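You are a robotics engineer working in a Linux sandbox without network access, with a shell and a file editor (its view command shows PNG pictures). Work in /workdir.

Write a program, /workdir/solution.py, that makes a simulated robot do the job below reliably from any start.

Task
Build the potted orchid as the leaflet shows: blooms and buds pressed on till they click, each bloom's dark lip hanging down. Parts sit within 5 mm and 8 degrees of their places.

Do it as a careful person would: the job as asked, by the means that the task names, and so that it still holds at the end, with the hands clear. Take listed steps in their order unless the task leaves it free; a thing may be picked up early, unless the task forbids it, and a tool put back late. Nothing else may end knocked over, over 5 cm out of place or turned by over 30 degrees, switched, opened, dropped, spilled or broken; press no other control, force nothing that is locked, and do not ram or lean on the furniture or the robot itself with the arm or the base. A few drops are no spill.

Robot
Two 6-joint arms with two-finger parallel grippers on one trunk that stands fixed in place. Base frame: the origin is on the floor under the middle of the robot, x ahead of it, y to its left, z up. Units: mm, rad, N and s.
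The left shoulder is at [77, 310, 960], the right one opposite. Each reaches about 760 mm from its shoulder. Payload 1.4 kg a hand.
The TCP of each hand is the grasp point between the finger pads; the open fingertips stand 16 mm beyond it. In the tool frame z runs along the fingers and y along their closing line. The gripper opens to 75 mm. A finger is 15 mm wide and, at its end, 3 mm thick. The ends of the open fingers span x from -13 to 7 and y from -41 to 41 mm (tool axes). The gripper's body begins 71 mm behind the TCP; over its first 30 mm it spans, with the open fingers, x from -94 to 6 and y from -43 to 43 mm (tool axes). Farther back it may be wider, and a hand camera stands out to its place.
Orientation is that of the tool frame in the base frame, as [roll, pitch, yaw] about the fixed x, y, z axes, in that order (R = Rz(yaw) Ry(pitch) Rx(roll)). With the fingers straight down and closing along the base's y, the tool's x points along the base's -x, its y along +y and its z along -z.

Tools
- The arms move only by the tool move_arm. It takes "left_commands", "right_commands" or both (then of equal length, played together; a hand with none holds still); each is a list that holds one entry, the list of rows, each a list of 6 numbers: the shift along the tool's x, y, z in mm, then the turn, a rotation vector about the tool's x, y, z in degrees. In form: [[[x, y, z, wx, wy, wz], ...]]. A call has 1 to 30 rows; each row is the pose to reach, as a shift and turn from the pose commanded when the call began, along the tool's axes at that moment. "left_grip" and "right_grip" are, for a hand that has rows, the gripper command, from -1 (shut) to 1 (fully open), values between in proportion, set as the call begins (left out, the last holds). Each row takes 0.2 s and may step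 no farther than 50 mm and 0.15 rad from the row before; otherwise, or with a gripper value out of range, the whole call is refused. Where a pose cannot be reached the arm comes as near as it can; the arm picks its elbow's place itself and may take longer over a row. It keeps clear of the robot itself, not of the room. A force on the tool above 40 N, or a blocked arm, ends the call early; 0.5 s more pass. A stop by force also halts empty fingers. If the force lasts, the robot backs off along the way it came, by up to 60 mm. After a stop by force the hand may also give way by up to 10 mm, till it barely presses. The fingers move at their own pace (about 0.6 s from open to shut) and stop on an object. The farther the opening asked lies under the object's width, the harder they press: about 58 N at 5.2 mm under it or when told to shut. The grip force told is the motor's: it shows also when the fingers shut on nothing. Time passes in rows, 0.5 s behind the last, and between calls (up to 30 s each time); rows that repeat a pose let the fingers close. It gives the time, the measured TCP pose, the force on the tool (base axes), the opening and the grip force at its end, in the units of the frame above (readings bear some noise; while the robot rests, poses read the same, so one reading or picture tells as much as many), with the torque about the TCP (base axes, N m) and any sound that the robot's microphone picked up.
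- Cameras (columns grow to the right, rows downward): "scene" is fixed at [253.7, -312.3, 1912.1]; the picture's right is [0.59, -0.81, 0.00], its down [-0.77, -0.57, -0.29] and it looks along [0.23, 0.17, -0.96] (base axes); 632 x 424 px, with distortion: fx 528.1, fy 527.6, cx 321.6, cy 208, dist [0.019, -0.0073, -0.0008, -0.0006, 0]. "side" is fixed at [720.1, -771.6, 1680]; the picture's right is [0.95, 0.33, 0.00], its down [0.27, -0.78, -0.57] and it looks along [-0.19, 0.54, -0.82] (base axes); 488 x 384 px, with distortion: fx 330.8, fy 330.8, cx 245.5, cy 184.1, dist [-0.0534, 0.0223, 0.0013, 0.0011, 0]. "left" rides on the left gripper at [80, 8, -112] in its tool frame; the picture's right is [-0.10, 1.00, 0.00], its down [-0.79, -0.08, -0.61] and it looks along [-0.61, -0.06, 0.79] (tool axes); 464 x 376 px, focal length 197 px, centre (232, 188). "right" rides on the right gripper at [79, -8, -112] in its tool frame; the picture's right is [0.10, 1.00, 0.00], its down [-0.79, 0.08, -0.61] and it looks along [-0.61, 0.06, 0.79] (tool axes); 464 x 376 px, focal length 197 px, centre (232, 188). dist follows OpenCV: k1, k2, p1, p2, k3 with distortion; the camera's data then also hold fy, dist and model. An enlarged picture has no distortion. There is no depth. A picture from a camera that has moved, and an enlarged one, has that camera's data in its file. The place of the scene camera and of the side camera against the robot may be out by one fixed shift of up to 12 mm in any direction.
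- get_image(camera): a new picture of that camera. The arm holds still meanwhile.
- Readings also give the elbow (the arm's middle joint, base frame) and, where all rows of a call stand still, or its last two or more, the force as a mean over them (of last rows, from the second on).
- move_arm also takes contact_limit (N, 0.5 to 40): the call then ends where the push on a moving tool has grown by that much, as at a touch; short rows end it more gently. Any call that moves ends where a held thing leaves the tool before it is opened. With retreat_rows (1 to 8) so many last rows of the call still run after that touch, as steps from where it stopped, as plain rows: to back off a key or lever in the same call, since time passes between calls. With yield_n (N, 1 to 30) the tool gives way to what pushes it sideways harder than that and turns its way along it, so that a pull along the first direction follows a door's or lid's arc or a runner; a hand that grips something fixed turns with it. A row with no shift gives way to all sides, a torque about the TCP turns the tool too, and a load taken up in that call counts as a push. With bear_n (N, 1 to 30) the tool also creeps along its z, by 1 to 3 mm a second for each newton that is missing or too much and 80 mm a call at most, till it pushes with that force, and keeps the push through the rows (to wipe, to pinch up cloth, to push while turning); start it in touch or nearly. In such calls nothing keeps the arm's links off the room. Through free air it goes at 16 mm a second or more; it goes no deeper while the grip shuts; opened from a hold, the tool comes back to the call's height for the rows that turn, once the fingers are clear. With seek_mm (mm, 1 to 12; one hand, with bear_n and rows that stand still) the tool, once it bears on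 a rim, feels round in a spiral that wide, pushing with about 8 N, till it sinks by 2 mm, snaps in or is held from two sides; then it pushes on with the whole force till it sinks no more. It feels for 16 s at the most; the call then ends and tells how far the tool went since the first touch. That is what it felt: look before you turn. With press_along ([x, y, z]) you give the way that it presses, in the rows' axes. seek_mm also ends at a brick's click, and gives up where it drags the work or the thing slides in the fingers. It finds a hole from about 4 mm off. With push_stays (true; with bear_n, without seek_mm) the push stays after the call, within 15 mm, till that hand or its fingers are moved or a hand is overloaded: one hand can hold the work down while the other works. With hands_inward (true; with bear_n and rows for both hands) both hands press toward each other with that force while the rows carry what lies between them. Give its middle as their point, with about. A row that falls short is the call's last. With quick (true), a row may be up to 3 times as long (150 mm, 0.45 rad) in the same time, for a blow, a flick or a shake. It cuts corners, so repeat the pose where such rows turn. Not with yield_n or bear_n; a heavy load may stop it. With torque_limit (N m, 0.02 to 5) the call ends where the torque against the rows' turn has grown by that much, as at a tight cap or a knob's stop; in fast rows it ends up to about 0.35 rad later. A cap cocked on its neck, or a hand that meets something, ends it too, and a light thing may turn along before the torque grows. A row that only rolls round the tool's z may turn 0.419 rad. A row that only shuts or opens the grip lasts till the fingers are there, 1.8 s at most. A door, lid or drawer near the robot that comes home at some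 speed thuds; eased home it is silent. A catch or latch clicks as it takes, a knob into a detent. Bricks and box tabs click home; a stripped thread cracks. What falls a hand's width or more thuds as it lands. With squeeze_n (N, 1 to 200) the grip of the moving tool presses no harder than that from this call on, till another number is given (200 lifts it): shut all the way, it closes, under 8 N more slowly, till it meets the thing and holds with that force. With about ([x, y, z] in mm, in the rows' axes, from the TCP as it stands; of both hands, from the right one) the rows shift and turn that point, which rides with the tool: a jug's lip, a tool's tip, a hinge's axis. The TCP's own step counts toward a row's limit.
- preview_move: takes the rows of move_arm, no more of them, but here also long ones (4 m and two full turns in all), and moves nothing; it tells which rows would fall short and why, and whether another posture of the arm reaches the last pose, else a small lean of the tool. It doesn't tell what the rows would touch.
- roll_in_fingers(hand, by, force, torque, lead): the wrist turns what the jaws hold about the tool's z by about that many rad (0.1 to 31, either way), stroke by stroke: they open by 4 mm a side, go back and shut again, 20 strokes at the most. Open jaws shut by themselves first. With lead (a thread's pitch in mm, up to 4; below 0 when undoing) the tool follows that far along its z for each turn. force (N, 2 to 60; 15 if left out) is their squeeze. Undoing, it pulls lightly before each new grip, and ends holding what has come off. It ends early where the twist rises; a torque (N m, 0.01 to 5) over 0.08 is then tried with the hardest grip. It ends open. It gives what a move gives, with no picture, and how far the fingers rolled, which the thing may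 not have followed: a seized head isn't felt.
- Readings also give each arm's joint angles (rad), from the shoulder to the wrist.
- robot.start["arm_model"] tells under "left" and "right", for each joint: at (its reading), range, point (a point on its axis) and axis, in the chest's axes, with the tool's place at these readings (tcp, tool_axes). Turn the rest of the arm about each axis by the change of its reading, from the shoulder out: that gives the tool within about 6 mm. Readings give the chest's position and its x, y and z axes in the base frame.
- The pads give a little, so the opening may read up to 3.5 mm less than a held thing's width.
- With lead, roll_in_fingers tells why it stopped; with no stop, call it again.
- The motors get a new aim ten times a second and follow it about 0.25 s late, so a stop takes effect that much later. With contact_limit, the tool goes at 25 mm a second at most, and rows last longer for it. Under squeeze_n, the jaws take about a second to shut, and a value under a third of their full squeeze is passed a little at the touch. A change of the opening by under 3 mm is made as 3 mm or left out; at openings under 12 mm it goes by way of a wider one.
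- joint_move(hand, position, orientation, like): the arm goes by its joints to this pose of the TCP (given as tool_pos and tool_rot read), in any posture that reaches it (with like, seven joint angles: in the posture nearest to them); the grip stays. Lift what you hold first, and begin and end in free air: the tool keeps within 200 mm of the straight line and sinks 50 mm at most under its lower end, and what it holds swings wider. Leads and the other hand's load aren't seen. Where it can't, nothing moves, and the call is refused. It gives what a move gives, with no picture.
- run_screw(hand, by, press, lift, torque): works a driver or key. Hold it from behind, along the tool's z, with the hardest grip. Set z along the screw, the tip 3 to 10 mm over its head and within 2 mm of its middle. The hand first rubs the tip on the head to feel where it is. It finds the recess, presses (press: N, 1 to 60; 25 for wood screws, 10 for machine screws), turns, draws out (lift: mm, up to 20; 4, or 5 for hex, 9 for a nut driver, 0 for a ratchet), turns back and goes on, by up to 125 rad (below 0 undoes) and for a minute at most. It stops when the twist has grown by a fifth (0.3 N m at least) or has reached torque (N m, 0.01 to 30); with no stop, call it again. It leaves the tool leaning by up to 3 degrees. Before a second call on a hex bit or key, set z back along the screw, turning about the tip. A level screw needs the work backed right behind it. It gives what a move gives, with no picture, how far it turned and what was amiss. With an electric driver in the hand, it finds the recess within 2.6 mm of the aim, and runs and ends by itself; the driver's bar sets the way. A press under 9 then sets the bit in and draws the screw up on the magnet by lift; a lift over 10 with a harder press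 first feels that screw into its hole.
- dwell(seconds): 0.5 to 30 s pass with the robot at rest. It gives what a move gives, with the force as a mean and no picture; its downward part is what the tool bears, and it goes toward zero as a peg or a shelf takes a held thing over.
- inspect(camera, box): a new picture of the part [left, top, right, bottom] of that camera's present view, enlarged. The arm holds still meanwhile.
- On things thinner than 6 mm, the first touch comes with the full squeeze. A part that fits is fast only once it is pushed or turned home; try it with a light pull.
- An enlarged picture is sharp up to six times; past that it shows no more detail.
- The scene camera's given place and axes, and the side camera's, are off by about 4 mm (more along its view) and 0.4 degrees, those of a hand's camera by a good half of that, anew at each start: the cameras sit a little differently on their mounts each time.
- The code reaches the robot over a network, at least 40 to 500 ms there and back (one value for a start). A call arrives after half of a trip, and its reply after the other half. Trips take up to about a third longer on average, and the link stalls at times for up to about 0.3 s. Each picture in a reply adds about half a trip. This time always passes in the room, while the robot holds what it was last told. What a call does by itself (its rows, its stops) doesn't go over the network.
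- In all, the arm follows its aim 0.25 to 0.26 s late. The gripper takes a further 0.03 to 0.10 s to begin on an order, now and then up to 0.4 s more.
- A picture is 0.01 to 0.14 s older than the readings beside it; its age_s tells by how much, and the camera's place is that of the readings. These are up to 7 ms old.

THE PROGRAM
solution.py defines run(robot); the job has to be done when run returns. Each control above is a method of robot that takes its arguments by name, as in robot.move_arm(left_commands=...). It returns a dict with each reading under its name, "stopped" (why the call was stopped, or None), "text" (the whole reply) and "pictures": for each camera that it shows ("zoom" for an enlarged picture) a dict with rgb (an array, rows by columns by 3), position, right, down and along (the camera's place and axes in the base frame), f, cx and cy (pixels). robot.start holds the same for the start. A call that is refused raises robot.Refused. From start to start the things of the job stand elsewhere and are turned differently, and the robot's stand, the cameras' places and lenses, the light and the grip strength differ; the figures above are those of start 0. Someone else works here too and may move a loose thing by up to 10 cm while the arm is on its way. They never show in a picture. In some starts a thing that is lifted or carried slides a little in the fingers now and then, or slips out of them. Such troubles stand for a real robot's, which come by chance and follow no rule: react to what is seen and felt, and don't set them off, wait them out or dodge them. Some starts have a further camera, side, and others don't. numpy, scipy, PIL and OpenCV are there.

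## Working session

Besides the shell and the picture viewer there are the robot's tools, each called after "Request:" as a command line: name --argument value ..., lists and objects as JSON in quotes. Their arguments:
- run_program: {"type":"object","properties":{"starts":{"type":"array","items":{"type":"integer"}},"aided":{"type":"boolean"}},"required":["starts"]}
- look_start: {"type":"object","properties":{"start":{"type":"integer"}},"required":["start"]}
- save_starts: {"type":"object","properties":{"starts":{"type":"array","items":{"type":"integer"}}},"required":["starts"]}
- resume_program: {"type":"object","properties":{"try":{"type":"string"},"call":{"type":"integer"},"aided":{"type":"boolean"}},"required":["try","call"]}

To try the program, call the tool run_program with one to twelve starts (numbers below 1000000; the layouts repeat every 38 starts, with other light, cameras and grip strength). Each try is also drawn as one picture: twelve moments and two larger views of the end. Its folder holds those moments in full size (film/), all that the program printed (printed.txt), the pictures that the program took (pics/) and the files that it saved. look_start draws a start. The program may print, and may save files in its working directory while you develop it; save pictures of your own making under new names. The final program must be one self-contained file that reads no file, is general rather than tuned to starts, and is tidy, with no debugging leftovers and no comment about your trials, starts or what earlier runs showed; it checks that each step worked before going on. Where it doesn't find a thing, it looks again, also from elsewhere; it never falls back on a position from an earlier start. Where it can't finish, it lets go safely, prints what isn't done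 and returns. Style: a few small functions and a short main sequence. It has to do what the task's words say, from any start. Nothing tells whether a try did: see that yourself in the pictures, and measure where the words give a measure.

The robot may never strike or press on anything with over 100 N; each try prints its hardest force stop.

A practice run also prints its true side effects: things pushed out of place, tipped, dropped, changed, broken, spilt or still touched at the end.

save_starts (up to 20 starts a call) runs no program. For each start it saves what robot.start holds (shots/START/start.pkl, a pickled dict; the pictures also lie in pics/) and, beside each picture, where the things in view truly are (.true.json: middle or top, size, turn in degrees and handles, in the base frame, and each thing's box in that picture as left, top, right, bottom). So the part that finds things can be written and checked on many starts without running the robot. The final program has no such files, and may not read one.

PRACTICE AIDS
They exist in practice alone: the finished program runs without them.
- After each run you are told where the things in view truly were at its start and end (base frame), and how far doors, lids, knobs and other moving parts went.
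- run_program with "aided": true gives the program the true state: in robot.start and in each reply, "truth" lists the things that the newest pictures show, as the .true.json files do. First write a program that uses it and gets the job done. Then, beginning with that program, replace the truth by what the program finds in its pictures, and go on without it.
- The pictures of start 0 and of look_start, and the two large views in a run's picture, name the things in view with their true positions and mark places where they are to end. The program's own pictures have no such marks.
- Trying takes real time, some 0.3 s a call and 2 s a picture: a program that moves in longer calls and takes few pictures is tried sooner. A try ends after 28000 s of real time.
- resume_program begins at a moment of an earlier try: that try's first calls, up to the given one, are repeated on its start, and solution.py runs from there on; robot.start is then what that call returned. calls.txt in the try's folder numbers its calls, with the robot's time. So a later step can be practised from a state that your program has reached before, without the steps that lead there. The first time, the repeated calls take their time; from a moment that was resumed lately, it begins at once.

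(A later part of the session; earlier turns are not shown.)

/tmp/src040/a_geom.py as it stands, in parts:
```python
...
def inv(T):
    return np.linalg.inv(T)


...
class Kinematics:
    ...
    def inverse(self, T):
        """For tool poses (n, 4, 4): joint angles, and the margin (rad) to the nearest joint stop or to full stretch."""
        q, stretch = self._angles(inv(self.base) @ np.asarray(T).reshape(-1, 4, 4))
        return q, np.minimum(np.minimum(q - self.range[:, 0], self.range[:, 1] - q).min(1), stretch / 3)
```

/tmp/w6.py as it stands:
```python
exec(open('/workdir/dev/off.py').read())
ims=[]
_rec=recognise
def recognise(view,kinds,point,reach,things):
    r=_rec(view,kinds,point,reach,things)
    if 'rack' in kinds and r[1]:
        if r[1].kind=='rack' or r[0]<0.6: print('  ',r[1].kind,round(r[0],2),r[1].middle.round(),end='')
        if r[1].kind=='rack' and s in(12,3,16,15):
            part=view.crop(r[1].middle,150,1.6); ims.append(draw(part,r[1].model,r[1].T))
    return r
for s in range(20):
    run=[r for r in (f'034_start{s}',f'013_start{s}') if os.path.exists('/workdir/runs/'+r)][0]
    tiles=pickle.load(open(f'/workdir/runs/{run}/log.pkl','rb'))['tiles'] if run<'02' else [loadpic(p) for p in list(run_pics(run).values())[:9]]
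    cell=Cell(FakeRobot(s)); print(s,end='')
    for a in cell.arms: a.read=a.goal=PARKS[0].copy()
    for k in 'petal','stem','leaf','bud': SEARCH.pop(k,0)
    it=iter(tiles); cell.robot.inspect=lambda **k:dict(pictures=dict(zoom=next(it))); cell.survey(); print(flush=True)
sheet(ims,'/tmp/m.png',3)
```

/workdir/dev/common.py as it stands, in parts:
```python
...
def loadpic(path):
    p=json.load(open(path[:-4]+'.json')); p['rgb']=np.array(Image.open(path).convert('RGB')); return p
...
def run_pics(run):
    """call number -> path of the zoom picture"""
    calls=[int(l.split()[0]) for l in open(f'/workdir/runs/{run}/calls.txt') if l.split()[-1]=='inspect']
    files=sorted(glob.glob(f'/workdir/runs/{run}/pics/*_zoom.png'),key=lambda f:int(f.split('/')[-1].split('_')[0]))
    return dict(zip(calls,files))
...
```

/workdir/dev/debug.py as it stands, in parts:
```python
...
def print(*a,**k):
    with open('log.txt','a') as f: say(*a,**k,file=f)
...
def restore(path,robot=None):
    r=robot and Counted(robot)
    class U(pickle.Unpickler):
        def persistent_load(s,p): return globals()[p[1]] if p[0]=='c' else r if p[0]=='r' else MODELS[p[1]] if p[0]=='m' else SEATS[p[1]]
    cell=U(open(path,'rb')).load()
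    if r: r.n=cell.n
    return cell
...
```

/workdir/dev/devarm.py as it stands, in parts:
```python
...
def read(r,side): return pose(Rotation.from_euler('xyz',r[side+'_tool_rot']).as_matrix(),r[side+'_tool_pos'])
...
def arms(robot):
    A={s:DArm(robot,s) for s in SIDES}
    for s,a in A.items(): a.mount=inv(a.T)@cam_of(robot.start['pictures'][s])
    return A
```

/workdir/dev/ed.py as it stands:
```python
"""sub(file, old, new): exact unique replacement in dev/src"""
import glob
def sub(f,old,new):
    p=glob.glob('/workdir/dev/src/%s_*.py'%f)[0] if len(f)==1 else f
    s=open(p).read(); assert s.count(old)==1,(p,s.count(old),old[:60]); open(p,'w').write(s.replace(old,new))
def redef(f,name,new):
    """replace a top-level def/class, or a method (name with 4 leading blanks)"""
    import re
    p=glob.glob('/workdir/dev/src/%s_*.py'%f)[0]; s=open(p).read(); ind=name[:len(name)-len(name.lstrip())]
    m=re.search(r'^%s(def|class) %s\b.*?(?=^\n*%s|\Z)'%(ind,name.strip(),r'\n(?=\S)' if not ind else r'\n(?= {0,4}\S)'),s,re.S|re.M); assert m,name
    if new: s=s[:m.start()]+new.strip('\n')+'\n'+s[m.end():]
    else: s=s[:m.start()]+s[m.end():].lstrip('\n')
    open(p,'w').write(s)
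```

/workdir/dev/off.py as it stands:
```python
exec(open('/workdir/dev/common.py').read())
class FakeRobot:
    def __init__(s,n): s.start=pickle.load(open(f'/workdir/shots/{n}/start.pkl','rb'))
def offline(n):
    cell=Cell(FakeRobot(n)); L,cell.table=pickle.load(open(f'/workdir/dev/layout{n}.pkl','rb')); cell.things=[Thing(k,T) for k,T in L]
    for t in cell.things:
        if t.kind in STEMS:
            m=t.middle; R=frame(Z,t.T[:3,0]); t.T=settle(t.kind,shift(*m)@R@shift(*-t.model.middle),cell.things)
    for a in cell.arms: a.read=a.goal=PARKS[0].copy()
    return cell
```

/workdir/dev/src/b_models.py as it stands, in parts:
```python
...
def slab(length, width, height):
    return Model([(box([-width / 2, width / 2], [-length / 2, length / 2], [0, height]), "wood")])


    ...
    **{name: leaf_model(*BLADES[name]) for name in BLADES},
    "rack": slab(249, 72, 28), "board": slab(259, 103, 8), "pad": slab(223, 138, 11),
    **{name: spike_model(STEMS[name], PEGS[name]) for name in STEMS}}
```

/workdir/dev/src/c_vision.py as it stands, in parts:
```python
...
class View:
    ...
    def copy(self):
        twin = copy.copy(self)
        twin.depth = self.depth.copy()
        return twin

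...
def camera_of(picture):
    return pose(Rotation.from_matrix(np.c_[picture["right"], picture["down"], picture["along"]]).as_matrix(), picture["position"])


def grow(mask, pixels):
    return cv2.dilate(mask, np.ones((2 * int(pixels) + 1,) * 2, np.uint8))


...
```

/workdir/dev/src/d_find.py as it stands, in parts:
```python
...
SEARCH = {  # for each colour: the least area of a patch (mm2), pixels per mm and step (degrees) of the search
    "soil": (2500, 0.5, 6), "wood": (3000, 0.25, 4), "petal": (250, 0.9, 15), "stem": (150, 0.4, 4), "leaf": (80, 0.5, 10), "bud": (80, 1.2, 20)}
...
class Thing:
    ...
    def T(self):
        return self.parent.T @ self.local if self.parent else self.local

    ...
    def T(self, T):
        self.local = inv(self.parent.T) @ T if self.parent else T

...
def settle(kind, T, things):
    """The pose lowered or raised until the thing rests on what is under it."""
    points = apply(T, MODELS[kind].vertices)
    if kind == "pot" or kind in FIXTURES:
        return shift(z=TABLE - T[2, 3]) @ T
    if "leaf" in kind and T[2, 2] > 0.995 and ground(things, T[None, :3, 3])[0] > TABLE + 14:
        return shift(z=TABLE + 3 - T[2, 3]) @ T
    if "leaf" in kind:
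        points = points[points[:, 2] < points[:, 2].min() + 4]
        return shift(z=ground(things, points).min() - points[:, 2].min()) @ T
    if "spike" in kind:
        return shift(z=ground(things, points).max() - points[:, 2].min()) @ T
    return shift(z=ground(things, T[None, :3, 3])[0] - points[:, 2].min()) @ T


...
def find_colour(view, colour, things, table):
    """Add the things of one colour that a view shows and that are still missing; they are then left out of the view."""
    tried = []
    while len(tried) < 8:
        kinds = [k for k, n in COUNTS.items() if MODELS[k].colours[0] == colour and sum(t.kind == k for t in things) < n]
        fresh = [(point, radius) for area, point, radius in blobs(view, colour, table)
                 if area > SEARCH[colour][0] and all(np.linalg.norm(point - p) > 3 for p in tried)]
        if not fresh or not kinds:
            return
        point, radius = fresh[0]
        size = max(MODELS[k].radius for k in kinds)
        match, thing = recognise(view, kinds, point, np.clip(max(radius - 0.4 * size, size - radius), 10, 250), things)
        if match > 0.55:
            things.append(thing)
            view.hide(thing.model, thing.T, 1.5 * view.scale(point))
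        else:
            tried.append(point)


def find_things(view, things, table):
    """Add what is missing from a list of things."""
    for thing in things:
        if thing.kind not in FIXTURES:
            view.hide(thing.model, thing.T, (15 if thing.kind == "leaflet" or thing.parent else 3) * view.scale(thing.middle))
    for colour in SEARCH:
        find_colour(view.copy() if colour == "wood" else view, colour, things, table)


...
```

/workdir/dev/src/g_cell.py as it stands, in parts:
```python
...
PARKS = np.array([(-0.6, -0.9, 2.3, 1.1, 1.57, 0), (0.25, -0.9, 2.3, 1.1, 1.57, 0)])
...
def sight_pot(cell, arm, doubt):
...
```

View /tmp/m.png

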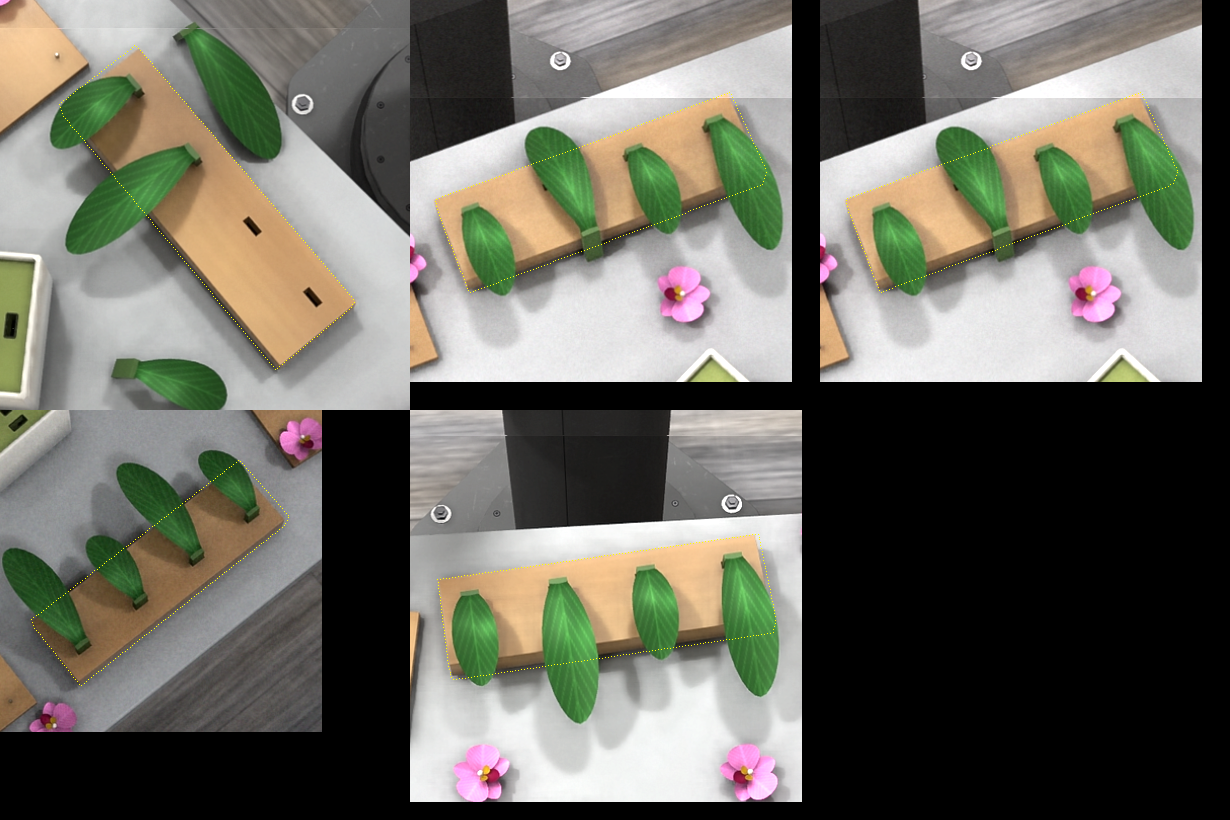

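```bash
cd /workdir; sed -n 1,316p dev/src/c_vision.py
```

```text
# ---------------------------------------------------------------- fitting models to pictures

PIXEL_CENTRE = 0.5
EDGE_WEIGHT = 0.25
FAR = 1e4


class View:
    """An undistorted picture, its camera, maps of how well each pixel matches a colour, and the depth of what is in the way."""

    def __init__(self, picture, white, camera=None):
        self.rgb = picture["rgb"].astype(np.float32) / np.float32(white)
        self.f, self.centre = picture["f"], np.array([picture["cx"], picture["cy"]]) - PIXEL_CENTRE
        self.camera = camera_of(picture) if camera is None else camera
        self.doubt = np.array([0.7, 0.7, 0.7, 0.003, 0.003, 0.003])
        self.shape = self.rgb.shape[:2]
        self.depth = np.full(self.shape, FAR, np.float32)
        self.maps, self.blur, self.focus = {}, 1.0, None

    @property
    def hidden(self):
        return self.depth < FAR

    def project(self, points):
        c = apply(inv(self.camera), points)
        return c[..., :2] / np.maximum(c[..., 2:], 5.0) * self.f + self.centre

    def ray(self, pixels):
        p = (np.asarray(pixels, float) - self.centre) / self.f
        return unit(np.concatenate([p, np.ones_like(p[..., :1])], -1)) @ self.camera[:3, :3].T

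    def at_height(self, pixels, z):
        ray, eye = self.ray(pixels), self.camera[:3, 3]
        return eye + ray * ((z - eye[2]) / ray[..., 2:])

    def distance(self, points):
        return np.maximum((points - self.camera[:3, 3]) @ self.camera[:3, 2], 20.0)

    def scale(self, point):
        """Pixels per mm at a point."""
        return self.f / self.distance(point)

    def colour(self, name):
        if name not in self.maps:
            r, g, b = cv2.split(cv2.GaussianBlur(self.rgb, (0, 0), self.blur))
            self.maps[name] = np.clip(COLOURS[name](r, g, b), 0, 1).astype(np.float32)
        return self.maps[name]

    def copy(self):
        twin = copy.copy(self)
        twin.depth = self.depth.copy()
        return twin

    def crop(self, point, radius, density=np.inf):
        """The surroundings of a point, at no more than that many pixels per mm."""
        k = min(1.0, density / self.scale(point))
        half = int(radius * self.scale(point)) + 1
        corner = np.round(self.project(point)).astype(int) - half
        move, size = np.float32(np.c_[np.eye(2), -corner]), (2 * half, 2 * half)
        part, n = copy.copy(self), max(int(2 * half * k), 4)
        part.rgb = cv2.resize(cv2.warpAffine(self.rgb, move, size), (n, n), interpolation=cv2.INTER_AREA)
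        part.depth = cv2.resize(cv2.warpAffine(self.depth, move, size, flags=cv2.INTER_NEAREST), (n, n), interpolation=cv2.INTER_NEAREST)
        part.f, part.centre = self.f * n / size[0], (self.centre - corner + 0.5) * n / size[0] - 0.5
        part.shape, part.maps, part.blur = (n, n), {}, max(self.blur * k, 0.3)
        return part

    def paint(self, model, T, colour=None):
        """The silhouette of a model, or of its pieces of one colour."""
        image = np.zeros(self.shape, np.uint8)
        pixels = np.round(np.clip(self.project(apply(T, model.vertices)), -4000, 4000) * 16).astype(np.int32)
        for piece, name in model.pieces:
            if colour in (None, name):
                cv2.fillConvexPoly(image, cv2.convexHull(pixels[piece]), 1, shift=4)
        return image

    def hide(self, model, T, border=3):
        """Leave out all that a model's silhouette covers."""
        self.depth[grow(self.paint(model, T), border) > 0] = 0

    def cover(self, points, spacing):
        """Leave out what lies behind a surface, given as points that far apart."""
        pixels, distance = np.round(self.project(points)).astype(int), self.distance(points)
        inside = (pixels >= 0).all(1) & (pixels < self.shape[::-1]).all(1) & (distance > 30)
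        if inside.any():
            layer = np.full(self.shape, FAR, np.float32)
            np.minimum.at(layer, (pixels[inside, 1], pixels[inside, 0]), distance[inside])
            size = 2 * int(0.8 * spacing * self.f / np.median(distance[inside])) + 3
            self.depth = np.minimum(self.depth, cv2.erode(layer, np.ones((size, size))))

    def cover_balls(self, balls):
        layer = np.full(self.shape, FAR, np.float32)
        for ball in balls[np.argsort(-self.distance(balls[:, :3]))]:
            distance, pixel = self.distance(ball[:3]), np.clip(self.project(ball[:3]), -9000, 9000)
            if distance > 20 + ball[3]:
                cv2.circle(layer, pixel.astype(int).tolist(), int(ball[3] * self.f / distance) + 1, distance - ball[3], -1)
        self.depth = np.minimum(self.depth, layer)


def camera_of(picture):
    return pose(Rotation.from_matrix(np.c_[picture["right"], picture["down"], picture["along"]]).as_matrix(), picture["position"])


def grow(mask, pixels):
    return cv2.dilate(mask, np.ones((2 * int(pixels) + 1,) * 2, np.uint8))


def grey_of(rgb):
    """The colour that this camera gives to grey things."""
    x = rgb[::4, ::4].reshape(-1, 3).astype(float)
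    x = x[x.sum(1) > np.percentile(x.sum(1), 45)]
    grey = np.median(x, 0)
    for limit in (0.2, 0.1, 0.06):
        tint = np.ptp(x / grey, axis=1) / (x / grey).mean(1)
        grey = np.median(x[tint <= max(limit, np.percentile(tint, 10))], 0)
    return grey


def mosaic(tiles):
    """One picture from enlargements that share a camera."""
    f = max(t["f"] for t in tiles)
    spans = np.array([(np.array([(0, 0), t["rgb"].shape[1::-1]]) - [t["cx"], t["cy"]]) * f / t["f"] for t in tiles])
    low, high = spans[:, 0].min(0), spans[:, 1].max(0)
    rgb = np.zeros((*(high - low).astype(int)[::-1], 3), np.uint8)
    for t, span in zip(tiles, spans):
        k = f / t["f"]
        move = np.c_[np.eye(2) * k, span[0] - low + PIXEL_CENTRE * (k - 1)]
        cv2.warpAffine(t["rgb"], move, rgb.shape[1::-1], rgb, cv2.INTER_LINEAR, cv2.BORDER_TRANSPARENT)
    seams = rgb.max(2) == 0
    rgb[seams] = cv2.dilate(rgb, np.ones((5, 5)))[seams]
    return dict(tiles[0], rgb=rgb, f=f, cx=-low[0], cy=-low[1])


def sample(image, pixels, outside=0):
    p = pixels.astype(np.float32).reshape(len(pixels), -1, 2)
    return cv2.remap(image, p[..., 0], p[..., 1], cv2.INTER_LINEAR, borderValue=outside).reshape(pixels.shape[:-1] + image.shape[2:])


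def outline(view, model, T, spacing=5.0):
    """Points on the visible borders of a model's colours, in its own frame, with their outward normals and colours."""
    pixels = np.clip(view.project(apply(T, model.vertices)), -4000, 4000)
    found, covers = [(np.zeros((0, 3)), np.zeros((0, 2)), np.zeros(0, str))], model.covers[int((inv(T) @ view.camera)[2, 3] < 0)]
    for colour in model.colours:
        hulls = [piece[cv2.convexHull(pixels[piece].astype(np.float32), returnPoints=False)[:, 0]]
                 for piece, name in model.pieces if name == colour]
        a, b = np.concatenate(hulls), np.concatenate([np.roll(h, -1) for h in hulls])
        step = pixels[b] - pixels[a]
        run = np.r_[0, np.cumsum(np.linalg.norm(step, axis=1))]
        at = np.arange(spacing / 2, run[-1], max(spacing, run[-1] / 6000))
        if len(at):
            k = np.searchsorted(run, at) - 1
            local = model.vertices[a[k]] + (model.vertices[b[k]] - model.vertices[a[k]]) * ((at - run[k]) / (run[k + 1] - run[k]))[:, None]
            point, normal = view.project(apply(T, local)), unit(step[k, ::-1] * [1, -1])
            ahead = np.minimum(sample(view.depth, point + 3 * normal), sample(view.depth, point - 3 * normal))
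            keep = (sample(view.paint(model, T, colour), point + 2.2 * normal, 1) == 0) & (ahead > view.distance(apply(T, local)) - 2)
            for other in covers.get(colour, ()):
                keep &= sample(view.paint(model, T, other), point - 2 * normal) == 0
            cells = np.round(np.c_[point / spacing * 1.4, normal * 0.8]) @ [1e6, 1e2, 10, 1]
            keep = np.flatnonzero(keep)[np.unique(cells[keep], return_index=True)[1]]
            found.append((local[keep], normal[keep], np.full(len(keep), colour)))
    return [np.concatenate(v) for v in zip(*found)]


def find_edges(view, points, normals, colours, reach):
    """How far along each normal the colour really ends (pixels), and how clearly."""
    steps = np.arange(-reach - 4, reach + 5, dtype=float)
    lines = view.project(points)[:, None] + normals[:, None] * steps[:, None]
    value = np.zeros(lines.shape[:2], np.float32)
    for name in set(colours):
        value[colours == name] = sample(view.colour(name), lines[colours == name])
    drop = (value[:, :-8] + value[:, 1:-7] + value[:, 2:-6] - value[:, 6:-2] - value[:, 7:-1] - value[:, 8:]) / 3
    drop += 0.5 * (value[:, 3:-5] - value[:, 5:-3])
    blind = sample(view.depth, lines) < view.distance(points)[:, None] - 2
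    drop[blind[:, :-8] | blind[:, 8:]] = 0
    best = np.argmax(drop * (1 - 0.4 * (steps[4:-4] / reach) ** 2), 1)
    rows = np.arange(len(points))
    near = best[:, None] + np.arange(9)
    rgb = sample(view.rgb, lines[rows[:, None], near])
    slope = np.maximum(np.einsum("nkc,nc->nk", np.diff(rgb, axis=1), rgb[:, 7] - rgb[:, 1]), 0) ** 2
    middle = slope @ (np.arange(8) - 3.5) / (slope.sum(1) + 1e-12)
    return steps[4:-4][best] + middle, drop[rows, best]


class Estimate:
    """The pose of a model as some views show it.

    prior is the information matrix of the first guess, in the model's frame. The guess moves along with the estimate base, if any.
    """

    def __init__(self, model, T, prior, views, base=None):
        self.model, self.T, self.prior, self.views, self.base = model, T, prior, views, base
        self.first = inv(base.T) @ T if base else T
        self.share, self.covariance = 0.0, inv(prior)

    @property
    def guess(self):
        return self.base.T @ self.first if self.base else self.first


class Edges:
    """The edges of one estimate in one view, as terms of a least-squares fit."""

    def __init__(self, estimate, view, reach):
        self.estimate, self.view, self.reach = estimate, view, reach
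        self.local, self.normal, colour = outline(view, estimate.model, estimate.T)
        if len(self.local):
            points = apply(estimate.T, self.local)
            offset, clear = find_edges(view, points, self.normal, colour, reach)
            self.target, self.clear = np.sum(view.project(points) * self.normal, 1) + offset, clear > 0.3

    def terms(self):
        """Information and pull for the model's and the camera's twist, with the outline free to swell a little."""
        view, T = self.view, self.estimate.T
        M = inv(view.camera) @ T
        c = apply(M, self.local)
        miss = self.target - np.sum(view.project(apply(T, self.local)) * self.normal, 1)
        slope = np.c_[self.normal, -np.sum(self.normal * c[:, :2], 1) / c[:, 2]] * (view.f / c[:, 2:])
        own = slope @ M[:3, :3]
        jac = np.c_[own, np.cross(self.local, own), -slope, -np.cross(c, slope), miss, np.ones(len(c))]
        weight = self.clear / (1 + (miss / max(self.reach / 3, 1.0)) ** 2) ** 2 * EDGE_WEIGHT
        self.hits = self.clear & (np.abs(miss) < np.maximum(1.5, 0.5 * view.f / c[:, 2]))
        A = jac.T @ (jac * weight[:, None])
        A = A[:13, :13] - np.outer(A[13, :13], A[13, :13]) / (A[13, 13] + 4)
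        return A[:12, :12], A[:12, 12]


def fit(estimates, reaches, moved=None):
    """Move the estimates onto their edges. All have the same views, each masked its own way; a base comes first. The cameras may shift a little."""
    cameras = [view.camera for view in estimates[0].views]
    for estimate in estimates:
        estimate.views = [copy.copy(view) for view in estimate.views]
        for view, camera in zip(estimate.views, moved or cameras):
            view.camera = camera
    prior = block_diag(*[e.prior for e in estimates], *[np.diag(view.doubt ** -2.0) for view in estimates[0].views])
    links = np.eye(len(prior))
    for i, estimate in enumerate(estimates):
        if estimate.base:
            links[6 * i:6 * i + 6, :6] = -adjoint(inv(estimate.first))
    for reach in reaches:
        edges = {(i, j + len(estimates)): Edges(e, view, reach) for i, e in enumerate(estimates) for j, view in enumerate(e.views)}
        edges = {key: edge for key, edge in edges.items() if len(edge.local) >= 6}
        for _ in range(3):
            back = [inv(e.T) @ e.guess for e in estimates] + [inv(v.camera) @ C for v, C in zip(estimates[0].views, cameras)]
            information, pull = links.T @ prior @ links, links.T @ prior @ np.concatenate([twist(T) for T in back])
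            for (i, j), edge in edges.items():
                rows = np.r_[6 * i:6 * i + 6, 6 * j:6 * j + 6]
                A, b = edge.terms()
                information[np.ix_(rows, rows)] += A
                pull[rows] += b
            steps = [untwist(v) for v in np.linalg.solve(information, pull).reshape(-1, 6)]
            for estimate, step in zip(estimates, steps):
                estimate.T = estimate.T @ step
                for view, move in zip(estimate.views, steps[len(estimates):]):
                    view.camera = view.camera @ move
    for i, estimate in enumerate(estimates):
        hits = np.concatenate([edge.hits for key, edge in edges.items() if key[0] == i] + [np.zeros(6)])
        estimate.each = [(edge.hits.sum(), len(edge.hits)) for key, edge in edges.items() if key[0] == i]
        estimate.share, estimate.covariance = hits.mean(), inv(information)[6 * i:6 * i + 6, 6 * i:6 * i + 6]
    return estimates


def leeway(T, mm, degrees, about=(0, 0, 0)):
    """Information matrix, in the frame T, of a point of it known to mm and a turn known to degrees (base axes)."""
    to_base = np.kron(np.eye(2), T[:3, :3])
    to_base[:3, 3:] = T[:3, :3] @ np.cross(np.eye(3), about).T
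    sigma = np.r_[np.broadcast_to(mm, 3), np.radians(np.broadcast_to(degrees, 3))]
    return to_base.T @ np.diag(sigma ** -2.0) @ to_base


def slide(view, model, T, reach_mm, twists=(0,)):
    """The pose whose silhouette matches best among those shifted across the line of sight and turned about it."""
    middle = apply(T, model.middle)
    sight, scale = unit(middle - view.camera[:3, 3]), view.scale(middle)
    k = min(1.0, 1.2 / scale)
    pad = int(reach_mm * scale * k) + 2

    def small(image):
        return cv2.resize(image.astype(np.float32), None, fx=k, fy=k, interpolation=cv2.INTER_AREA)

    seen = {c: cv2.copyMakeBorder(small(np.where(view.depth < view.distance(middle), 0, view.colour(c) - 0.3)), pad, pad, pad, pad, cv2.BORDER_CONSTANT, value=0)
            for c in model.colours}
    far = np.hypot(*np.mgrid[-pad:pad + 1, -pad:pad + 1]) / pad
    best = (-np.inf, T)
    for degrees in twists:
        U = shift(*middle) @ turn(sight, degrees) @ shift(*-middle) @ T
        total = 0
        for c in model.colours:
            mask = small(view.paint(model, U, c))
            ring = cv2.dilate(mask, np.ones((5, 5), np.uint8)) - mask
            total = total + cv2.matchTemplate(seen[c], mask - 0.5 * ring, cv2.TM_CCORR) / np.sqrt(mask.sum() + 20)
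        total = total * (1 - 0.2 * far ** 2)
        row, col = np.unravel_index(np.argmax(total), total.shape)
        if total[row, col] > best[0]:
            ray = view.ray(view.project(middle) + (np.array([col, row]) - pad) / k)
            eye, swing = view.camera[:3, 3], np.cross(sight, ray)
            best = (total[row, col], shift(*eye) @ untwist(np.r_[0, 0, 0, swing]) @ shift(*-eye) @ U)
    return best[1]


def sighted_shift(view, parts, reach=20):
    """How far to the right and down (mm) some (model, pose) pairs about a view's focus are seen from where they should be."""
    radius = min(view.shape[1] / 2 / view.scale(view.focus), 90)
    seen, stencil = view.crop(view.focus, radius, 1.3), view.crop(view.focus, radius + reach, 1.3)
    pieces = [(apply(T, model.vertices[piece]), colour) for model, T in parts for piece, colour in model.pieces]
    names, labels = [None, *COLOURS], np.zeros(stencil.shape, np.uint8)
    for points, colour in sorted(pieces, key=lambda piece: -view.distance(piece[0]).mean()):
        if view.distance(points).min() > 30:
            pixels = np.round(np.clip(stencil.project(points), -4000, 4000) * 16).astype(np.int32)
            cv2.fillConvexPoly(labels, cv2.convexHull(pixels), names.index(colour) if colour in names else 0, shift=4)
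    blind, places = grow(seen.hidden.astype(np.uint8), 3) > 0, np.indices(np.subtract(stencil.shape, seen.shape) + 1)[::-1].T
    shifts, score = (stencil.project(view.focus) - seen.project(view.focus) - places) / stencil.scale(view.focus), 10.0
    for i in np.unique(labels[labels > 0]):
        edges = np.where(blind, 0, seen.colour(names[i]) - cv2.GaussianBlur(seen.colour(names[i]), (0, 0), 4))
        score += cv2.matchTemplate((labels == i).astype(np.float32), edges, cv2.TM_CCORR).T
    return shifts.reshape(-1, 2)[np.argmax(score * (1 - 0.3 * np.sum(shifts ** 2, 2) / reach ** 2))]
```

```bash
cd /workdir; cat > /tmp/e.py <<'E'
exec(open('/workdir/dev/ed.py').read())
sub('d',"""    for colour in SEARCH:
        find_colour(view.copy() if colour == "wood" else view, colour, things, table)
""","""    bare = view.copy()
    bare.depth[grow(np.uint8(view.colour("leaf") + view.colour("petal") > 0.4), 2) > 0] = 0
    for colour in SEARCH:
        find_colour(bare if colour == "wood" else view, colour, things, table)
""")
sub('d',"if match > 0.55:","if match > (0.47 if colour == \"wood\" else 0.55):")
sub('d',"T[2, 2] > 0.995 and","T[2, 2] > 0.975 and T[0, 0] > 0.9 and")
sub('b',"slab(249, 72, 28)","slab(246, 70, 28)")
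E
python /tmp/e.py; sed -i 's/r\[0\]<0.6/r[0]<0.7/' /tmp/w6.py; python /tmp/w6.py > /tmp/c.txt & python dev/t7.py /tmp/s2.png 3 6 8 9 12 14 15 16; wait; cat /tmp/c.txt
```

```text
3 8s [ 296. -636.  976.  544.] missing {}
      BAD long orchid leaf (433.0, -87.0, 770.0) 3 (array([425., -88., 750.]), 10)
      BAD long orchid leaf (320.0, -103.0, 750.0) 18 (array([319., -96., 758.]), 12)
6 7s [ 304. -626.  984.  554.] missing {}
      BAD long orchid leaf (412.0, 57.0, 770.0) 3 (array([413.,  60., 761.]), 5)
8 7s [ 292. -624.  972.  556.] missing {'bloom': 1, 'bud': 1}
      BAD orchid bloom (342.0, -498.0, 749.0) 0 (array([ 368., -364.,  758.]), 0)
9 7s [ 196. -642.  876.  538.] missing {'bud': 1}
      BAD long orchid leaf (325.0, -84.0, 770.0) 3 (array([323., -85., 761.]), 6)
      BAD orchid bud (283.0, 408.0, 747.0) 80 (array([ 239., -426.,  747.]), 80)
12 6s [ 250. -550.  930.  630.] missing {}
14 6s [ 308. -634.  988.  546.] missing {}
      BAD long orchid leaf (460.0, -80.0, 770.0) 3 (array([463., -76., 761.]), 9)
15 6s [ 336. -538. 1016.  642.] missing {}
16 6s [ 252. -606.  932.  574.] missing {}
      BAD long orchid leaf (370.0, -33.0, 770.0) 3 (array([366., -45., 760.]), 7)
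      BAD long orchid leaf (357.0, 102.0, 770.0) 3 (array([354.,  90., 760.]), 6)
      BAD orchid bloom (369.0, -495.0, 749.0) 0 (array([ 363., -503.,  751.]), 34)
0   rack 0.84 [429. -56. 754.]
1   rack 0.92 [427.   1. 754.]
2   rack 0.87 [340. -14. 754.]
3   rack 0.92 [389. -47. 754.]
4   rack 0.71 [376.  52. 754.]
5   rack 0.95 [286.  11. 754.]
6   rack 0.77 [381. -44. 754.]
7   rack 0.7 [336.  -7. 754.]
8   rack 0.92 [392. -30. 754.]
9   rack 0.95 [279. -50. 754.]
10   rack 0.88 [293.  52. 754.]
11   rack 0.89 [390.  58. 754.]
12   rack 0.94 [333.  40. 754.]
13   rack 0.94 [319.  -5. 754.]
14   rack 0.83 [421. -44. 754.]
15   rack 0.87 [418.  50. 754.]
16   rack 0.95 [327. -15. 754.]
17   rack 0.89 [324.   8. 754.]
18   rack 0.87 [326.   2. 754.]
19   rack 0.84 [336.   0. 754.]
```

```bash
cd /workdir; cat dev/track.py; (python dev/f11.py 0 1 2 3 4 5 6 7 8 9 10 11 12 13 14 15 16 17 18 19 > /tmp/f11.txt 2>&1 &) ; timeout 550 python dev/track.py all 040 2>&1 | tail -80
```

```text
"""track.py RUN STEP [from to [ncols]]: run the present vision over the recorded insertion looks, carrying its own estimates on"""
exec(open('/workdir/dev/common.py').read())
LAST=[None]; _refine=refine
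def refine(e): LAST.append(_refine(e)); return LAST[-1]
def track(run,k,a=0,b=1e9,show=True):
    rp=Replay(run,k); cell=rp.cell; ims=[]; prev=None; rows=[]
    for st in rp.states:
        if not a<=st['n']<=b or st['stack'][0]!='sight_seat': prev=None; continue
        if prev is None or [x[2] for x in prev['things']]!=[x[2] for x in st['things']]: rp.set_things(st)
        prev=st; things=[cell.things[i] for i in st['idx']]; seat=SEATS[st['seat']]
        rp.set_arms(st['views'][0][3]); calls=[v[0] for v in st['views']]; qs={v[0]:v[3] for v in st['views']}
        def inspect(camera,box): c=calls.pop(0); return dict(pictures=dict(zoom=loadpic(rp.pics[c])))
        rp.inspect=inspect; LAST.clear(); t0=time.time(); before=[t.T for t in things]
        ok=sight_seat(cell,[cell.arms[SIDES.index(v[1])] for v in st['views']],seat,things[1])
        es=[e for e in LAST if len(e)>=2][-1]; off=seat.offset(things[1],things[0])
        line='%d %-10s old %d new %d'%(st['n'],st['stack'][1],st.get('ok',-1),ok)+''.join(' | %s %.2f %s'%(t.kind[:5],e.share,' '.join('%d/%d'%x for x in e.each)) for t,e in zip(things,es))+' | off %.1f %.1f %.1f'%off+' %.1fs'%(time.time()-t0)
        rows.append((st.get('ok',-1),ok,es[0].share,es[-1].share))
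        if show: print(line); ims.append(ov(es,280,'%d %.1f %.1f %.0f'%(st['n'],*off)))
    return ims,np.array(rows,float).reshape(-1,4)
if __name__=='__main__':
    if sys.argv[1]=='all':
        for f in sorted(glob.glob('/workdir/runs/%s_start*/states??.pkl'%sys.argv[2])):
            run,k=f.split('/')[3],int(f[-6:-4])
            if len(sys.argv)>3 and str(k) not in sys.argv[3:]: continue
            r=track(run,k,show=False)[1]
            if len(r): print(run,k,len(r),'ok old %d new %d'%tuple(r[:,:2].sum(0)),'mean shares',r[:,2:].mean(0),'low',np.percentile(r[:,2:],15,axis=0),flush=True)
    else:
        ims,_=track(sys.argv[1],int(sys.argv[2]),*map(int,sys.argv[3:5])); sheet(ims[:12],'/tmp/m.png',2); 
        if len(ims)>12: sheet(ims[12:24],'/tmp/m2.png',2)
040_start1 0 7 ok old 6 new 7 mean shares [0.85 0.66] low [0.82 0.5 ]
040_start1 2 47 ok old 43 new 46 mean shares [0.72 0.6 ] low [0.65 0.5 ]
040_start10 0 6 ok old 5 new 5 mean shares [0.8 0.7] low [0.76 0.52]
040_start10 1 6 ok old 6 new 6 mean shares [0.87 0.68] low [0.84 0.66]
040_start10 2 16 ok old 13 new 13 mean shares [0.71 0.61] low [0.59 0.41]
040_start10 3 21 ok old 21 new 21 mean shares [0.75 0.69] low [0.72 0.65]
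040_start10 4 9 ok old 9 new 9 mean shares [0.81 0.63] low [0.79 0.59]
040_start10 7 6 ok old 6 new 6 mean shares [0.89 0.82] low [0.88 0.79]
040_start10 11 47 ok old 45 new 47 mean shares [0.78 0.7 ] low [0.72 0.6 ]
040_start10 12 80 ok old 80 new 80 mean shares [0.73 0.78] low [0.68 0.73]
040_start10 13 6 ok old 5 new 5 mean shares [0.77 0.82] low [0.45 0.78]
040_start10 17 44 ok old 42 new 42 mean shares [0.83 0.86] low [0.84 0.8 ]
040_start12 0 27 ok old 27 new 27 mean shares [0.87 0.82] low [0.84 0.75]
040_start12 1 5 ok old 5 new 5 mean shares [0.87 0.74] low [0.84 0.73]
040_start12 2 8 ok old 6 new 8 mean shares [0.89 0.6 ] low [0.87 0.48]
040_start12 3 30 ok old 30 new 30 mean shares [0.82 0.66] low [0.79 0.6 ]
040_start12 4 15 ok old 15 new 15 mean shares [0.91 0.66] low [0.9  0.63]
040_start12 5 8 ok old 7 new 7 mean shares [0.78 0.74] low [0.64 0.74]
040_start12 6 8 ok old 8 new 8 mean shares [0.84 0.8 ] low [0.81 0.77]
040_start12 11 15 ok old 15 new 14 mean shares [0.76 0.72] low [0.69 0.68]
040_start12 12 11 ok old 11 new 11 mean shares [0.85 0.79] low [0.82 0.78]
040_start12 13 6 ok old 6 new 6 mean shares [0.89 0.84] low [0.8  0.78]
040_start12 17 8 ok old 6 new 6 mean shares [0.68 0.78] low [0.37 0.71]
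040_start12 18 81 ok old 59 new 72 mean shares [0.8  0.67] low [0.72 0.56]
040_start3 0 9 ok old 8 new 9 mean shares [0.85 0.73] low [0.76 0.52]
040_start3 1 5 ok old 5 new 5 mean shares [0.88 0.68] low [0.85 0.67]
040_start3 2 13 ok old 11 new 11 mean shares [0.85 0.51] low [0.84 0.4 ]
040_start3 3 10 ok old 10 new 10 mean shares [0.8  0.72] low [0.77 0.64]
040_start3 4 9 ok old 9 new 9 mean shares [0.86 0.69] low [0.82 0.66]
040_start3 8 6 ok old 6 new 6 mean shares [0.85 0.76] low [0.8  0.72]
040_start3 11 6 ok old 6 new 6 mean shares [0.82 0.66] low [0.79 0.57]
040_start3 12 9 ok old 9 new 9 mean shares [0.72 0.9 ] low [0.64 0.88]
040_start3 14 6 ok old 5 new 5 mean shares [0.53 0.84] low [0.39 0.78]
040_start3 18 7 ok old 6 new 6 mean shares [0.73 0.69] low [0.54 0.64]
```

```bash
cd /workdir; cat > /tmp/w7.py <<'E'
exec(open('/workdir/dev/common.py').read())
_fit=fit; S=[]
def fit(*a): r=_fit(*a); S.append(r[0].share); return r
for s in 1,3,10,12:
    run=f'040_start{s}'; cell=restore(f'/workdir/runs/{run}/c_place_pot.pkl'); pics=run_pics(run); S.clear()
    class Rb:
        def inspect(self,camera,box): return dict(pictures=dict(zoom=self.p))
    cell.robot=Rb(); out=[]
    for c,f in pics.items():
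        if c>cell.n: break
        p=loadpic(f)
        if p['position'][2]>1500: continue
        cell.robot.p=p
        for a in cell.arms: a.read=PARKS[0].copy()
        arm=min(cell.arms,key=lambda a:-a.nominal.inverse(camera_of(p)@inv(a.given_mount))[1][0]+0) if 0 else cell.arms[int(len(out)>=10)]
        sight_pot(cell,arm,40); out.append(S[-1])
    print(s,np.round(out,2))
E
python /tmp/w7.py; cat /tmp/f11.txt
```

```text
1 [0.79 0.81 0.92 0.9  0.86 0.93 0.86 0.95 0.   0.   0.9  0.88 0.96 0.96 0.89 0.93 0.96 0.85 0.   0.  ]
3 [0.87 0.82 0.94 0.89 0.92 0.88 0.81 0.95 0.   0.   0.86 0.93 0.91 0.89 0.95 0.96 0.93 0.94 0.   0.  ]
10 [0.91 0.89 0.85 0.94 0.69 0.92 0.96 0.94 0.   0.   0.94 0.84 0.96 0.95 0.95 0.96 0.95 0.97 0.   0.  ]
12 [0.72 0.83 0.86 0.81 0.95 0.91 0.92 0.9  0.   0.   0.94 0.79 0.9  0.89 0.95 0.95 0.97 0.96 0.   0.  ]
START 0 [633. -44.] [522. -75.] [lle(472,-90) r1.8>563,-323] [sle(487,-25) r1.1>431,-554] | [bbl(658,-160) r1.7>459,211] |  0:r0.3 1:r1.9 2:l0.4 3:r1.1 4:l2.3 5:l1.2 6:l0.5 7:l1.1 8:l0.6 9:r0.9 10:l1.4 11:r3.0 12:[ssp(749,-424) r2.0>640,-370] r0.4 13:l2.8 14:[bbl(433,-376) r0.5>396,121] l0.6 15:[bbl(400,-324) r0.9>395,135] l0.8 16:[bbl(519,-245) r2.0>469,167] l0.6 17:[bbl(469,-590) r0.8>401,205] l0.5 18*:r0.2 time 202
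```

```bash
cd /workdir; for s in 1 3 10 12; do tail -3 runs/040_start$s/printed.txt; grep CHECKPOINT runs/040_start$s/log.txt | awk '{printf "%s:%s/%s/%s ", substr($2,3),$8,$10,$12} END{print ""}'; done; cat dev/stats.py; cat dev/lg.sh
```

```text
RuntimeError: too many troubles

done 2 troubles 11 calls 604 t 1299.3 pics 294 cpu 225 real 1530
prepare:0/1/0 calibrate:9/9/35 place_pot:29/25/171 make_room:49/56/409 build_step00:58/87/468 build_step01:75/93/577 build_step02:120/123/684 build_step03:276/219/1496 end:294/225/1530 
done 19 troubles 1 calls 1201 t 2895.7 pics 412 cpu 347 real 3476
prepare:0/1/0 calibrate:9/9/28 place_pot:29/23/157 make_room:42/47/323 build_step00:42/68/352 build_step01:63/73/473 build_step02:76/78/552 build_step03:105/89/736 build_step04:132/99/885 build_step05:153/106/1024 build_step06:167/116/1147 build_step07:181/127/1286 build_step08:201/134/1445 build_step09:215/144/1577 build_step10:231/155/1730 build_step11:249/166/1876 build_step12:263/178/1997 build_step13:288/204/2212 build_step14:306/221/2402 build_step15:324/238/2595 build_step16:343/269/2826 build_step17:359/278/2991 build_step18:377/298/3199 review:391/314/3341 withdrawb:412/347/3465 
RuntimeError: too many troubles

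done 18 troubles 11 calls 2035 t 3831.8 pics 858 cpu 591 real 4984
prepare:0/1/0 calibrate:9/8/36 place_pot:29/23/156 make_room:56/69/345 build_step00:56/90/376 build_step01:75/102/518 build_step02:94/113/637 build_step03:175/145/941 build_step04:224/165/1175 build_step05:249/181/1336 build_step06:263/190/1459 build_step07:277/199/1578 build_step08:291/207/1701 build_step09:307/218/1834 build_step10:321/229/1963 build_step11:337/239/2098 build_step12:461/314/2729 build_step13:656/398/3540 build_step14:674/418/3722 build_step15:692/444/3919 build_step16:713/462/4120 build_step17:731/483/4328 build_step18:847/546/4901 end:858/591/4984 
RuntimeError: time

done 18 troubles 5 calls 1908 t 4357.4 pics 719 cpu 540 real 5555
prepare:0/1/0 calibrate:9/9/40 place_pot:29/24/167 make_room:42/51/360 build_step00:46/87/458 build_step01:107/106/755 build_step02:124/115/872 build_step03:143/121/986 build_step04:210/144/1324 build_step05:247/165/1554 build_step06:265/174/1712 build_step07:283/185/1863 build_step08:299/194/2005 build_step09:313/204/2138 build_step10:327/215/2280 build_step11:341/224/2412 build_step12:373/240/2621 build_step13:402/258/2839 build_step14:420/275/3036 build_step15:439/287/3187 build_step16:460/308/3417 build_step17:478/329/3643 build_step18:499/367/3902 end:719/540/5555 
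"""insertion statistics: python dev/stats.py kind-regex runs..."""
import sys,re
for run in sys.argv[2:]:
    take=None; cur=None
    for line in open(run+'/log.txt'):
        m=re.match(r'\s*\[(\d+)\|\d+\] (.*)',line)
        if not m: continue
        n,t=int(m[1]),m[2]
        if t.startswith('take'): take=t
        elif t.startswith('put_in'): cur=[n,t,0,0]
        elif cur and t.startswith('approach'): cur[2]+=1
        elif cur and t.startswith('wiggle'): cur[3]+=1
        elif cur and (t.startswith(('release','pinch','TROUBLE'))):
            if re.search(sys.argv[1],cur[1]): print(run[-11:],cur[1][7:],'calls',n-cur[0],'A',cur[2],'W',cur[3],re.sub(r'\s+',' ',take.split('thing')[1]),t[:40] if 'TROUBLE' in t else '')
            cur=None
#!/bin/bash
# compact log: dev/lg.sh RUN_DIR [from-regex]
awk -v pat="${2:-.}" '$0~pat{f=1} f' /workdir/runs/$1/log.txt | sed 's/^ *//' | awk '
/offset/{printf "(%s %s %s) ", $3,$4,$5; next}
/ approach (left|right)/{printf "A "; next}
/wiggle/{f=$4; gsub(/[(),]|np.float64/,"",f); printf "W%s ", (f+0>0?f+0:""); next}
/ enter /{printf "E "; next}
/locate True/{next}
/check_hold|release|watch|-> True|-> T\[|-> S\[|choose_pot|find_stop| grasp |check_seat|-> \[[0-9-]/{next}
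/ shut /{printf "shut%s=%s ",$4,$7; next}
/ take /{sub(/tcp in thing/,""); printf "%s ",$0; next}
/CHECKPOINT/{printf "\n# %s call %s t %s real %s", $2,$4,$6,$12; next}
/build_step #|Traceback|  File|^File|\^\^|~~/{next}
/TXT/{printf "<%s %s %s %s> ",$3,$4,$5,$6; next}
/examine|put_in/{printf "%s %s %s ",$1,$2,$3; next}
{printf "\n%s ", substr($0,1,140)}'; echo
```

```bash
cd /workdir; sed -n 75,239p dev/src/e_arm.py
```

```text
        T = self.nominal.forward(np.array(self.angles)[Kinematics.JOINTS])
        self.read = self.nominal.inverse(pose(T[:3, :3], reply[self.side + "_tool_pos"]))[0][0]
        self.width = reply[self.side + "_width"]
        self.heard += "".join(line for line in reply["text"].splitlines() if "heard" in line)

    @property
    def q(self):
        return self.read + self.offsets + self.backlash * self.way * np.eye(6)[0]

    @property
    def T(self):
        return self.kin.forward(self.q)

    @property
    def aim(self):
        return self.kin.forward(self.goal + self.offsets)

    @property
    def eye(self):
        return self.T @ self.mount

    @property
    def load(self):
        return self.held and thing_balls(self.held.model, self.held.local)

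    def joints(self, T):
        qs, margin = self.kin.inverse(T)
        if margin.min() < 0.005:
            raise Trouble(f"a place is beyond the {self.side} arm's reach")
        return qs if T.ndim == 3 else qs[0]

    def balls(self, qs, width=None, load=None):
        """Balls (n, k, 4) that hold the hand, the links and a load (balls in the tool frame)."""
        T, p, axes = self.kin.chain(qs)
        elbow = 0.82 * p[:, 2] + 0.18 * p[:, 3] + 0.2 * np.cross(p[:, 3] - p[:, 2], axes[:, 2])
        spans = ((p[:, 1], p[:, 2], (0.6, 0.8, 1)), (elbow, elbow + 28 * axes[:, 2], (-1, 1)), (elbow, p[:, 3], (0.2, 0.4, 0.6, 0.8, 1)),
                 (p[:, 3], p[:, 4], (0.5, 1)), (p[:, 4], p[:, 4] + 18 * axes[:, 4], (1,)))
        links = np.stack([np.c_[a + (b - a) * share, np.full(len(T), LINK)] for a, b, shares in spans for share in shares], 1)
        hand = carry(T, hand_balls(self.width if width is None else width))
        return np.concatenate([hand, links] + ([] if load is None else [carry(T, load)]), 1)

    def send(self, poses, **options):
        """Command poses, in as many rows and calls as that takes."""
        rows = []
        for T in poses:
            last = rows[-1] if rows else self.command
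            n = int(max(np.array(gap(last, T)) / (46, 8))) + 1
            rows += [between(last, T, (i + 1) / n) for i in range(n)]
        for chunk in np.array_split(np.array(rows), -(-len(rows) // 30)):
            steps = [(twist(inv(self.command) @ T) * np.repeat([1, 180 / np.pi], 3)).tolist() for T in chunk]
            reply = self.robot.move_arm(**{self.side + "_commands": [steps]}, **options)
            self.update(reply)
            self.command = chunk[-1]
            if reply["stopped"] or "out of reach" in reply["text"]:
                self.reset()
                raise Trouble(f"the {self.side} arm fell short: {reply['stopped'] or 'out of reach'}")

    def reset(self):
        """After a move that fell short, make the measured pose the commanded one."""
        self.goal, self.command, self.way, self.adrift = self.read, self.nominal.forward(self.read), np.zeros(6), True
        position, orientation = self.command[:3, 3].tolist(), Rotation.from_matrix(self.command[:3, :3]).as_euler("xyz").tolist()
        with contextlib.suppress(self.robot.Refused):
            self.update(self.robot.joint_move(hand=self.side, position=position, orientation=orientation, like=self.angles))
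            self.adrift = False

    def bearing(self, qs):
        """The torques (N m) that the arm's own weight puts on its joints."""
        T, p, axes = self.kin.chain(qs)
        masses = (1.2, (p[:, 1] + p[:, 2]) / 2, 1), (1.0, (p[:, 2] + p[:, 3]) / 2, 2), (0.6, p[:, 4], 3), (0.8, T[:, :3, 3] - 130 * T[:, :3, 2], 5)
        return sum(0.0098 * kg * np.sum(np.cross(at[:, None] - p, -Z) * axes, 2) * (np.arange(6) <= last) for kg, at, last in masses)

    def follow(self, path, learn=0.0, ahead=0.0):
        """Drive through joint angles, aiming past each by what friction holds back and by ahead; learn from where the arm ends."""
        if self.adrift:
            self.reset()
        aims, torques = [], self.bearing(path)
        plays, sags = PLAY[0] + PLAY[1] * np.abs(torques), SAG[0] + SAG[1] * torques + self.trim
        for q, play, sag, more in zip(path - self.offsets, plays, sags, np.broadcast_to(ahead, path.shape)):
            way = np.where(np.abs(q - self.goal) > 2e-4, np.sign(q - self.goal), self.way)
            if not aims and (way != self.way).any():
                aims.append(self.goal + sag + play * way)
            self.way, self.goal = way, q
            aims.append(q + more + sag + play * way - self.backlash * way * np.eye(6)[0])
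        self.send(self.nominal.chain(aims + aims[-1:])[0])
        self.trim = np.clip(self.trim + learn * (path[-1] - self.q), -0.015, 0.015)

    def line(self, A, B, step):
        """Joint angles that lead straight from one pose to another."""
        n = int(max(np.array(gap(A, B)) / (step, step / 2))) + 1
        return self.joints(np.array([between(A, B, (i + 1) / n) for i in range(n)]))

    def straight(self, T, step=4.0):
        self.follow(self.line(self.aim, T, step))

    def enter(self, T, way):
        """Go straight to a pose, and press on if the tool falls short along the way there."""
        self.straight(T, 3.5)
        for _ in range(2):
            short = (T[:3, 3] - self.T[:3, 3]) @ way
            if short > 1.3:
                self.straight(shift(*way * min(short, 4)) @ self.aim)

    def back_off(self, mm):
        self.straight(self.aim @ shift(z=-mm), 7.0)

    def approach(self, T, back, tolerance, point, tries=4):
        """Come to a pose from a short way back, again and again until a point of the tool is that near across the way. Return the miss."""
        start, way = shift(*back) @ T, unit(back)
        path = self.line(start, T, 3.0)
        short = path[-1] - self.joints(start)
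        path = path - np.outer(np.linspace(1, 0, len(path)), np.sign(short) * np.maximum(0.012 - np.abs(short), 0))
        for attempt in range(tries):
            self.follow(np.r_[self.line(self.aim, self.kin.forward(path[0]), 8.0), path], 0.7 if attempt < 2 else 0.4)
            miss = apply(self.T, point) - apply(T, point)
            miss = np.linalg.norm(miss - way * (miss @ way) * 0.7)
            if miss < tolerance:
                break
        return miss

    def relax(self):
        """Stop pressing, and stay where the tool is."""
        self.goal, self.way = self.read, np.zeros(6)
        self.follow(self.q[None])

    def wiggle(self, T, way, radius, force=0.0):
        """Go to a pose while the wrist circles, which frees a held part that catches on the edge of its hole.

        A force is built up meanwhile, with which the part's origin presses on along that way; the circles grow with it.
        """
        i, (_, points, axes) = np.arange(1, 19), self.kin.chain(self.q)
        slopes = np.cross(axes[0], self.held.T[:3, 3] - points[0])
        levers = np.maximum(np.linalg.norm(np.cross(slopes[3:5], way), axis=1), 110)
        pushed = force * np.minimum(i / 8, 1)
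        circle = (radius + 0.6 * pushed) * np.minimum(np.minimum(i, i[-1] - i) / 2.5, 1) * np.exp(2j * np.pi * i / 9)
        path = np.linspace(self.goal + self.offsets, self.joints(T), len(i) + 1)[1:]
        path[:, 3:5] += np.c_[circle.real, circle.imag] / levers
        self.follow(path, ahead=np.outer(pushed, slopes @ way / STIFFNESS))
        if force:
            self.relax()

    def grip(self, width, force=200):
        """Open or shut the fingers, pressing no harder than that."""
        options = {self.side + "_grip": float(np.clip(2 * width / FULL_WIDTH - 1, -1, 1)), "squeeze_n": force}
        self.send([self.command], **options)
        for _ in range(6):
            before = self.width
            if width and abs(before - width) < 1.5:
                return
            self.send([self.command])
            if abs(self.width - before) < 0.3:
                return

    def slacken(self):
        """Keep hold, but as lightly as the fingers can."""
        for force in 4, 1:
            self.send([self.command] * 3, **{self.side + "_grip": -1, "squeeze_n": force})

    def take(self, thing):
        self.held = thing
        thing.attach(self)

    def let_go(self, opening, parent=None):
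        self.held.attach(parent)
        self.held = None
        self.grip(opening)
```

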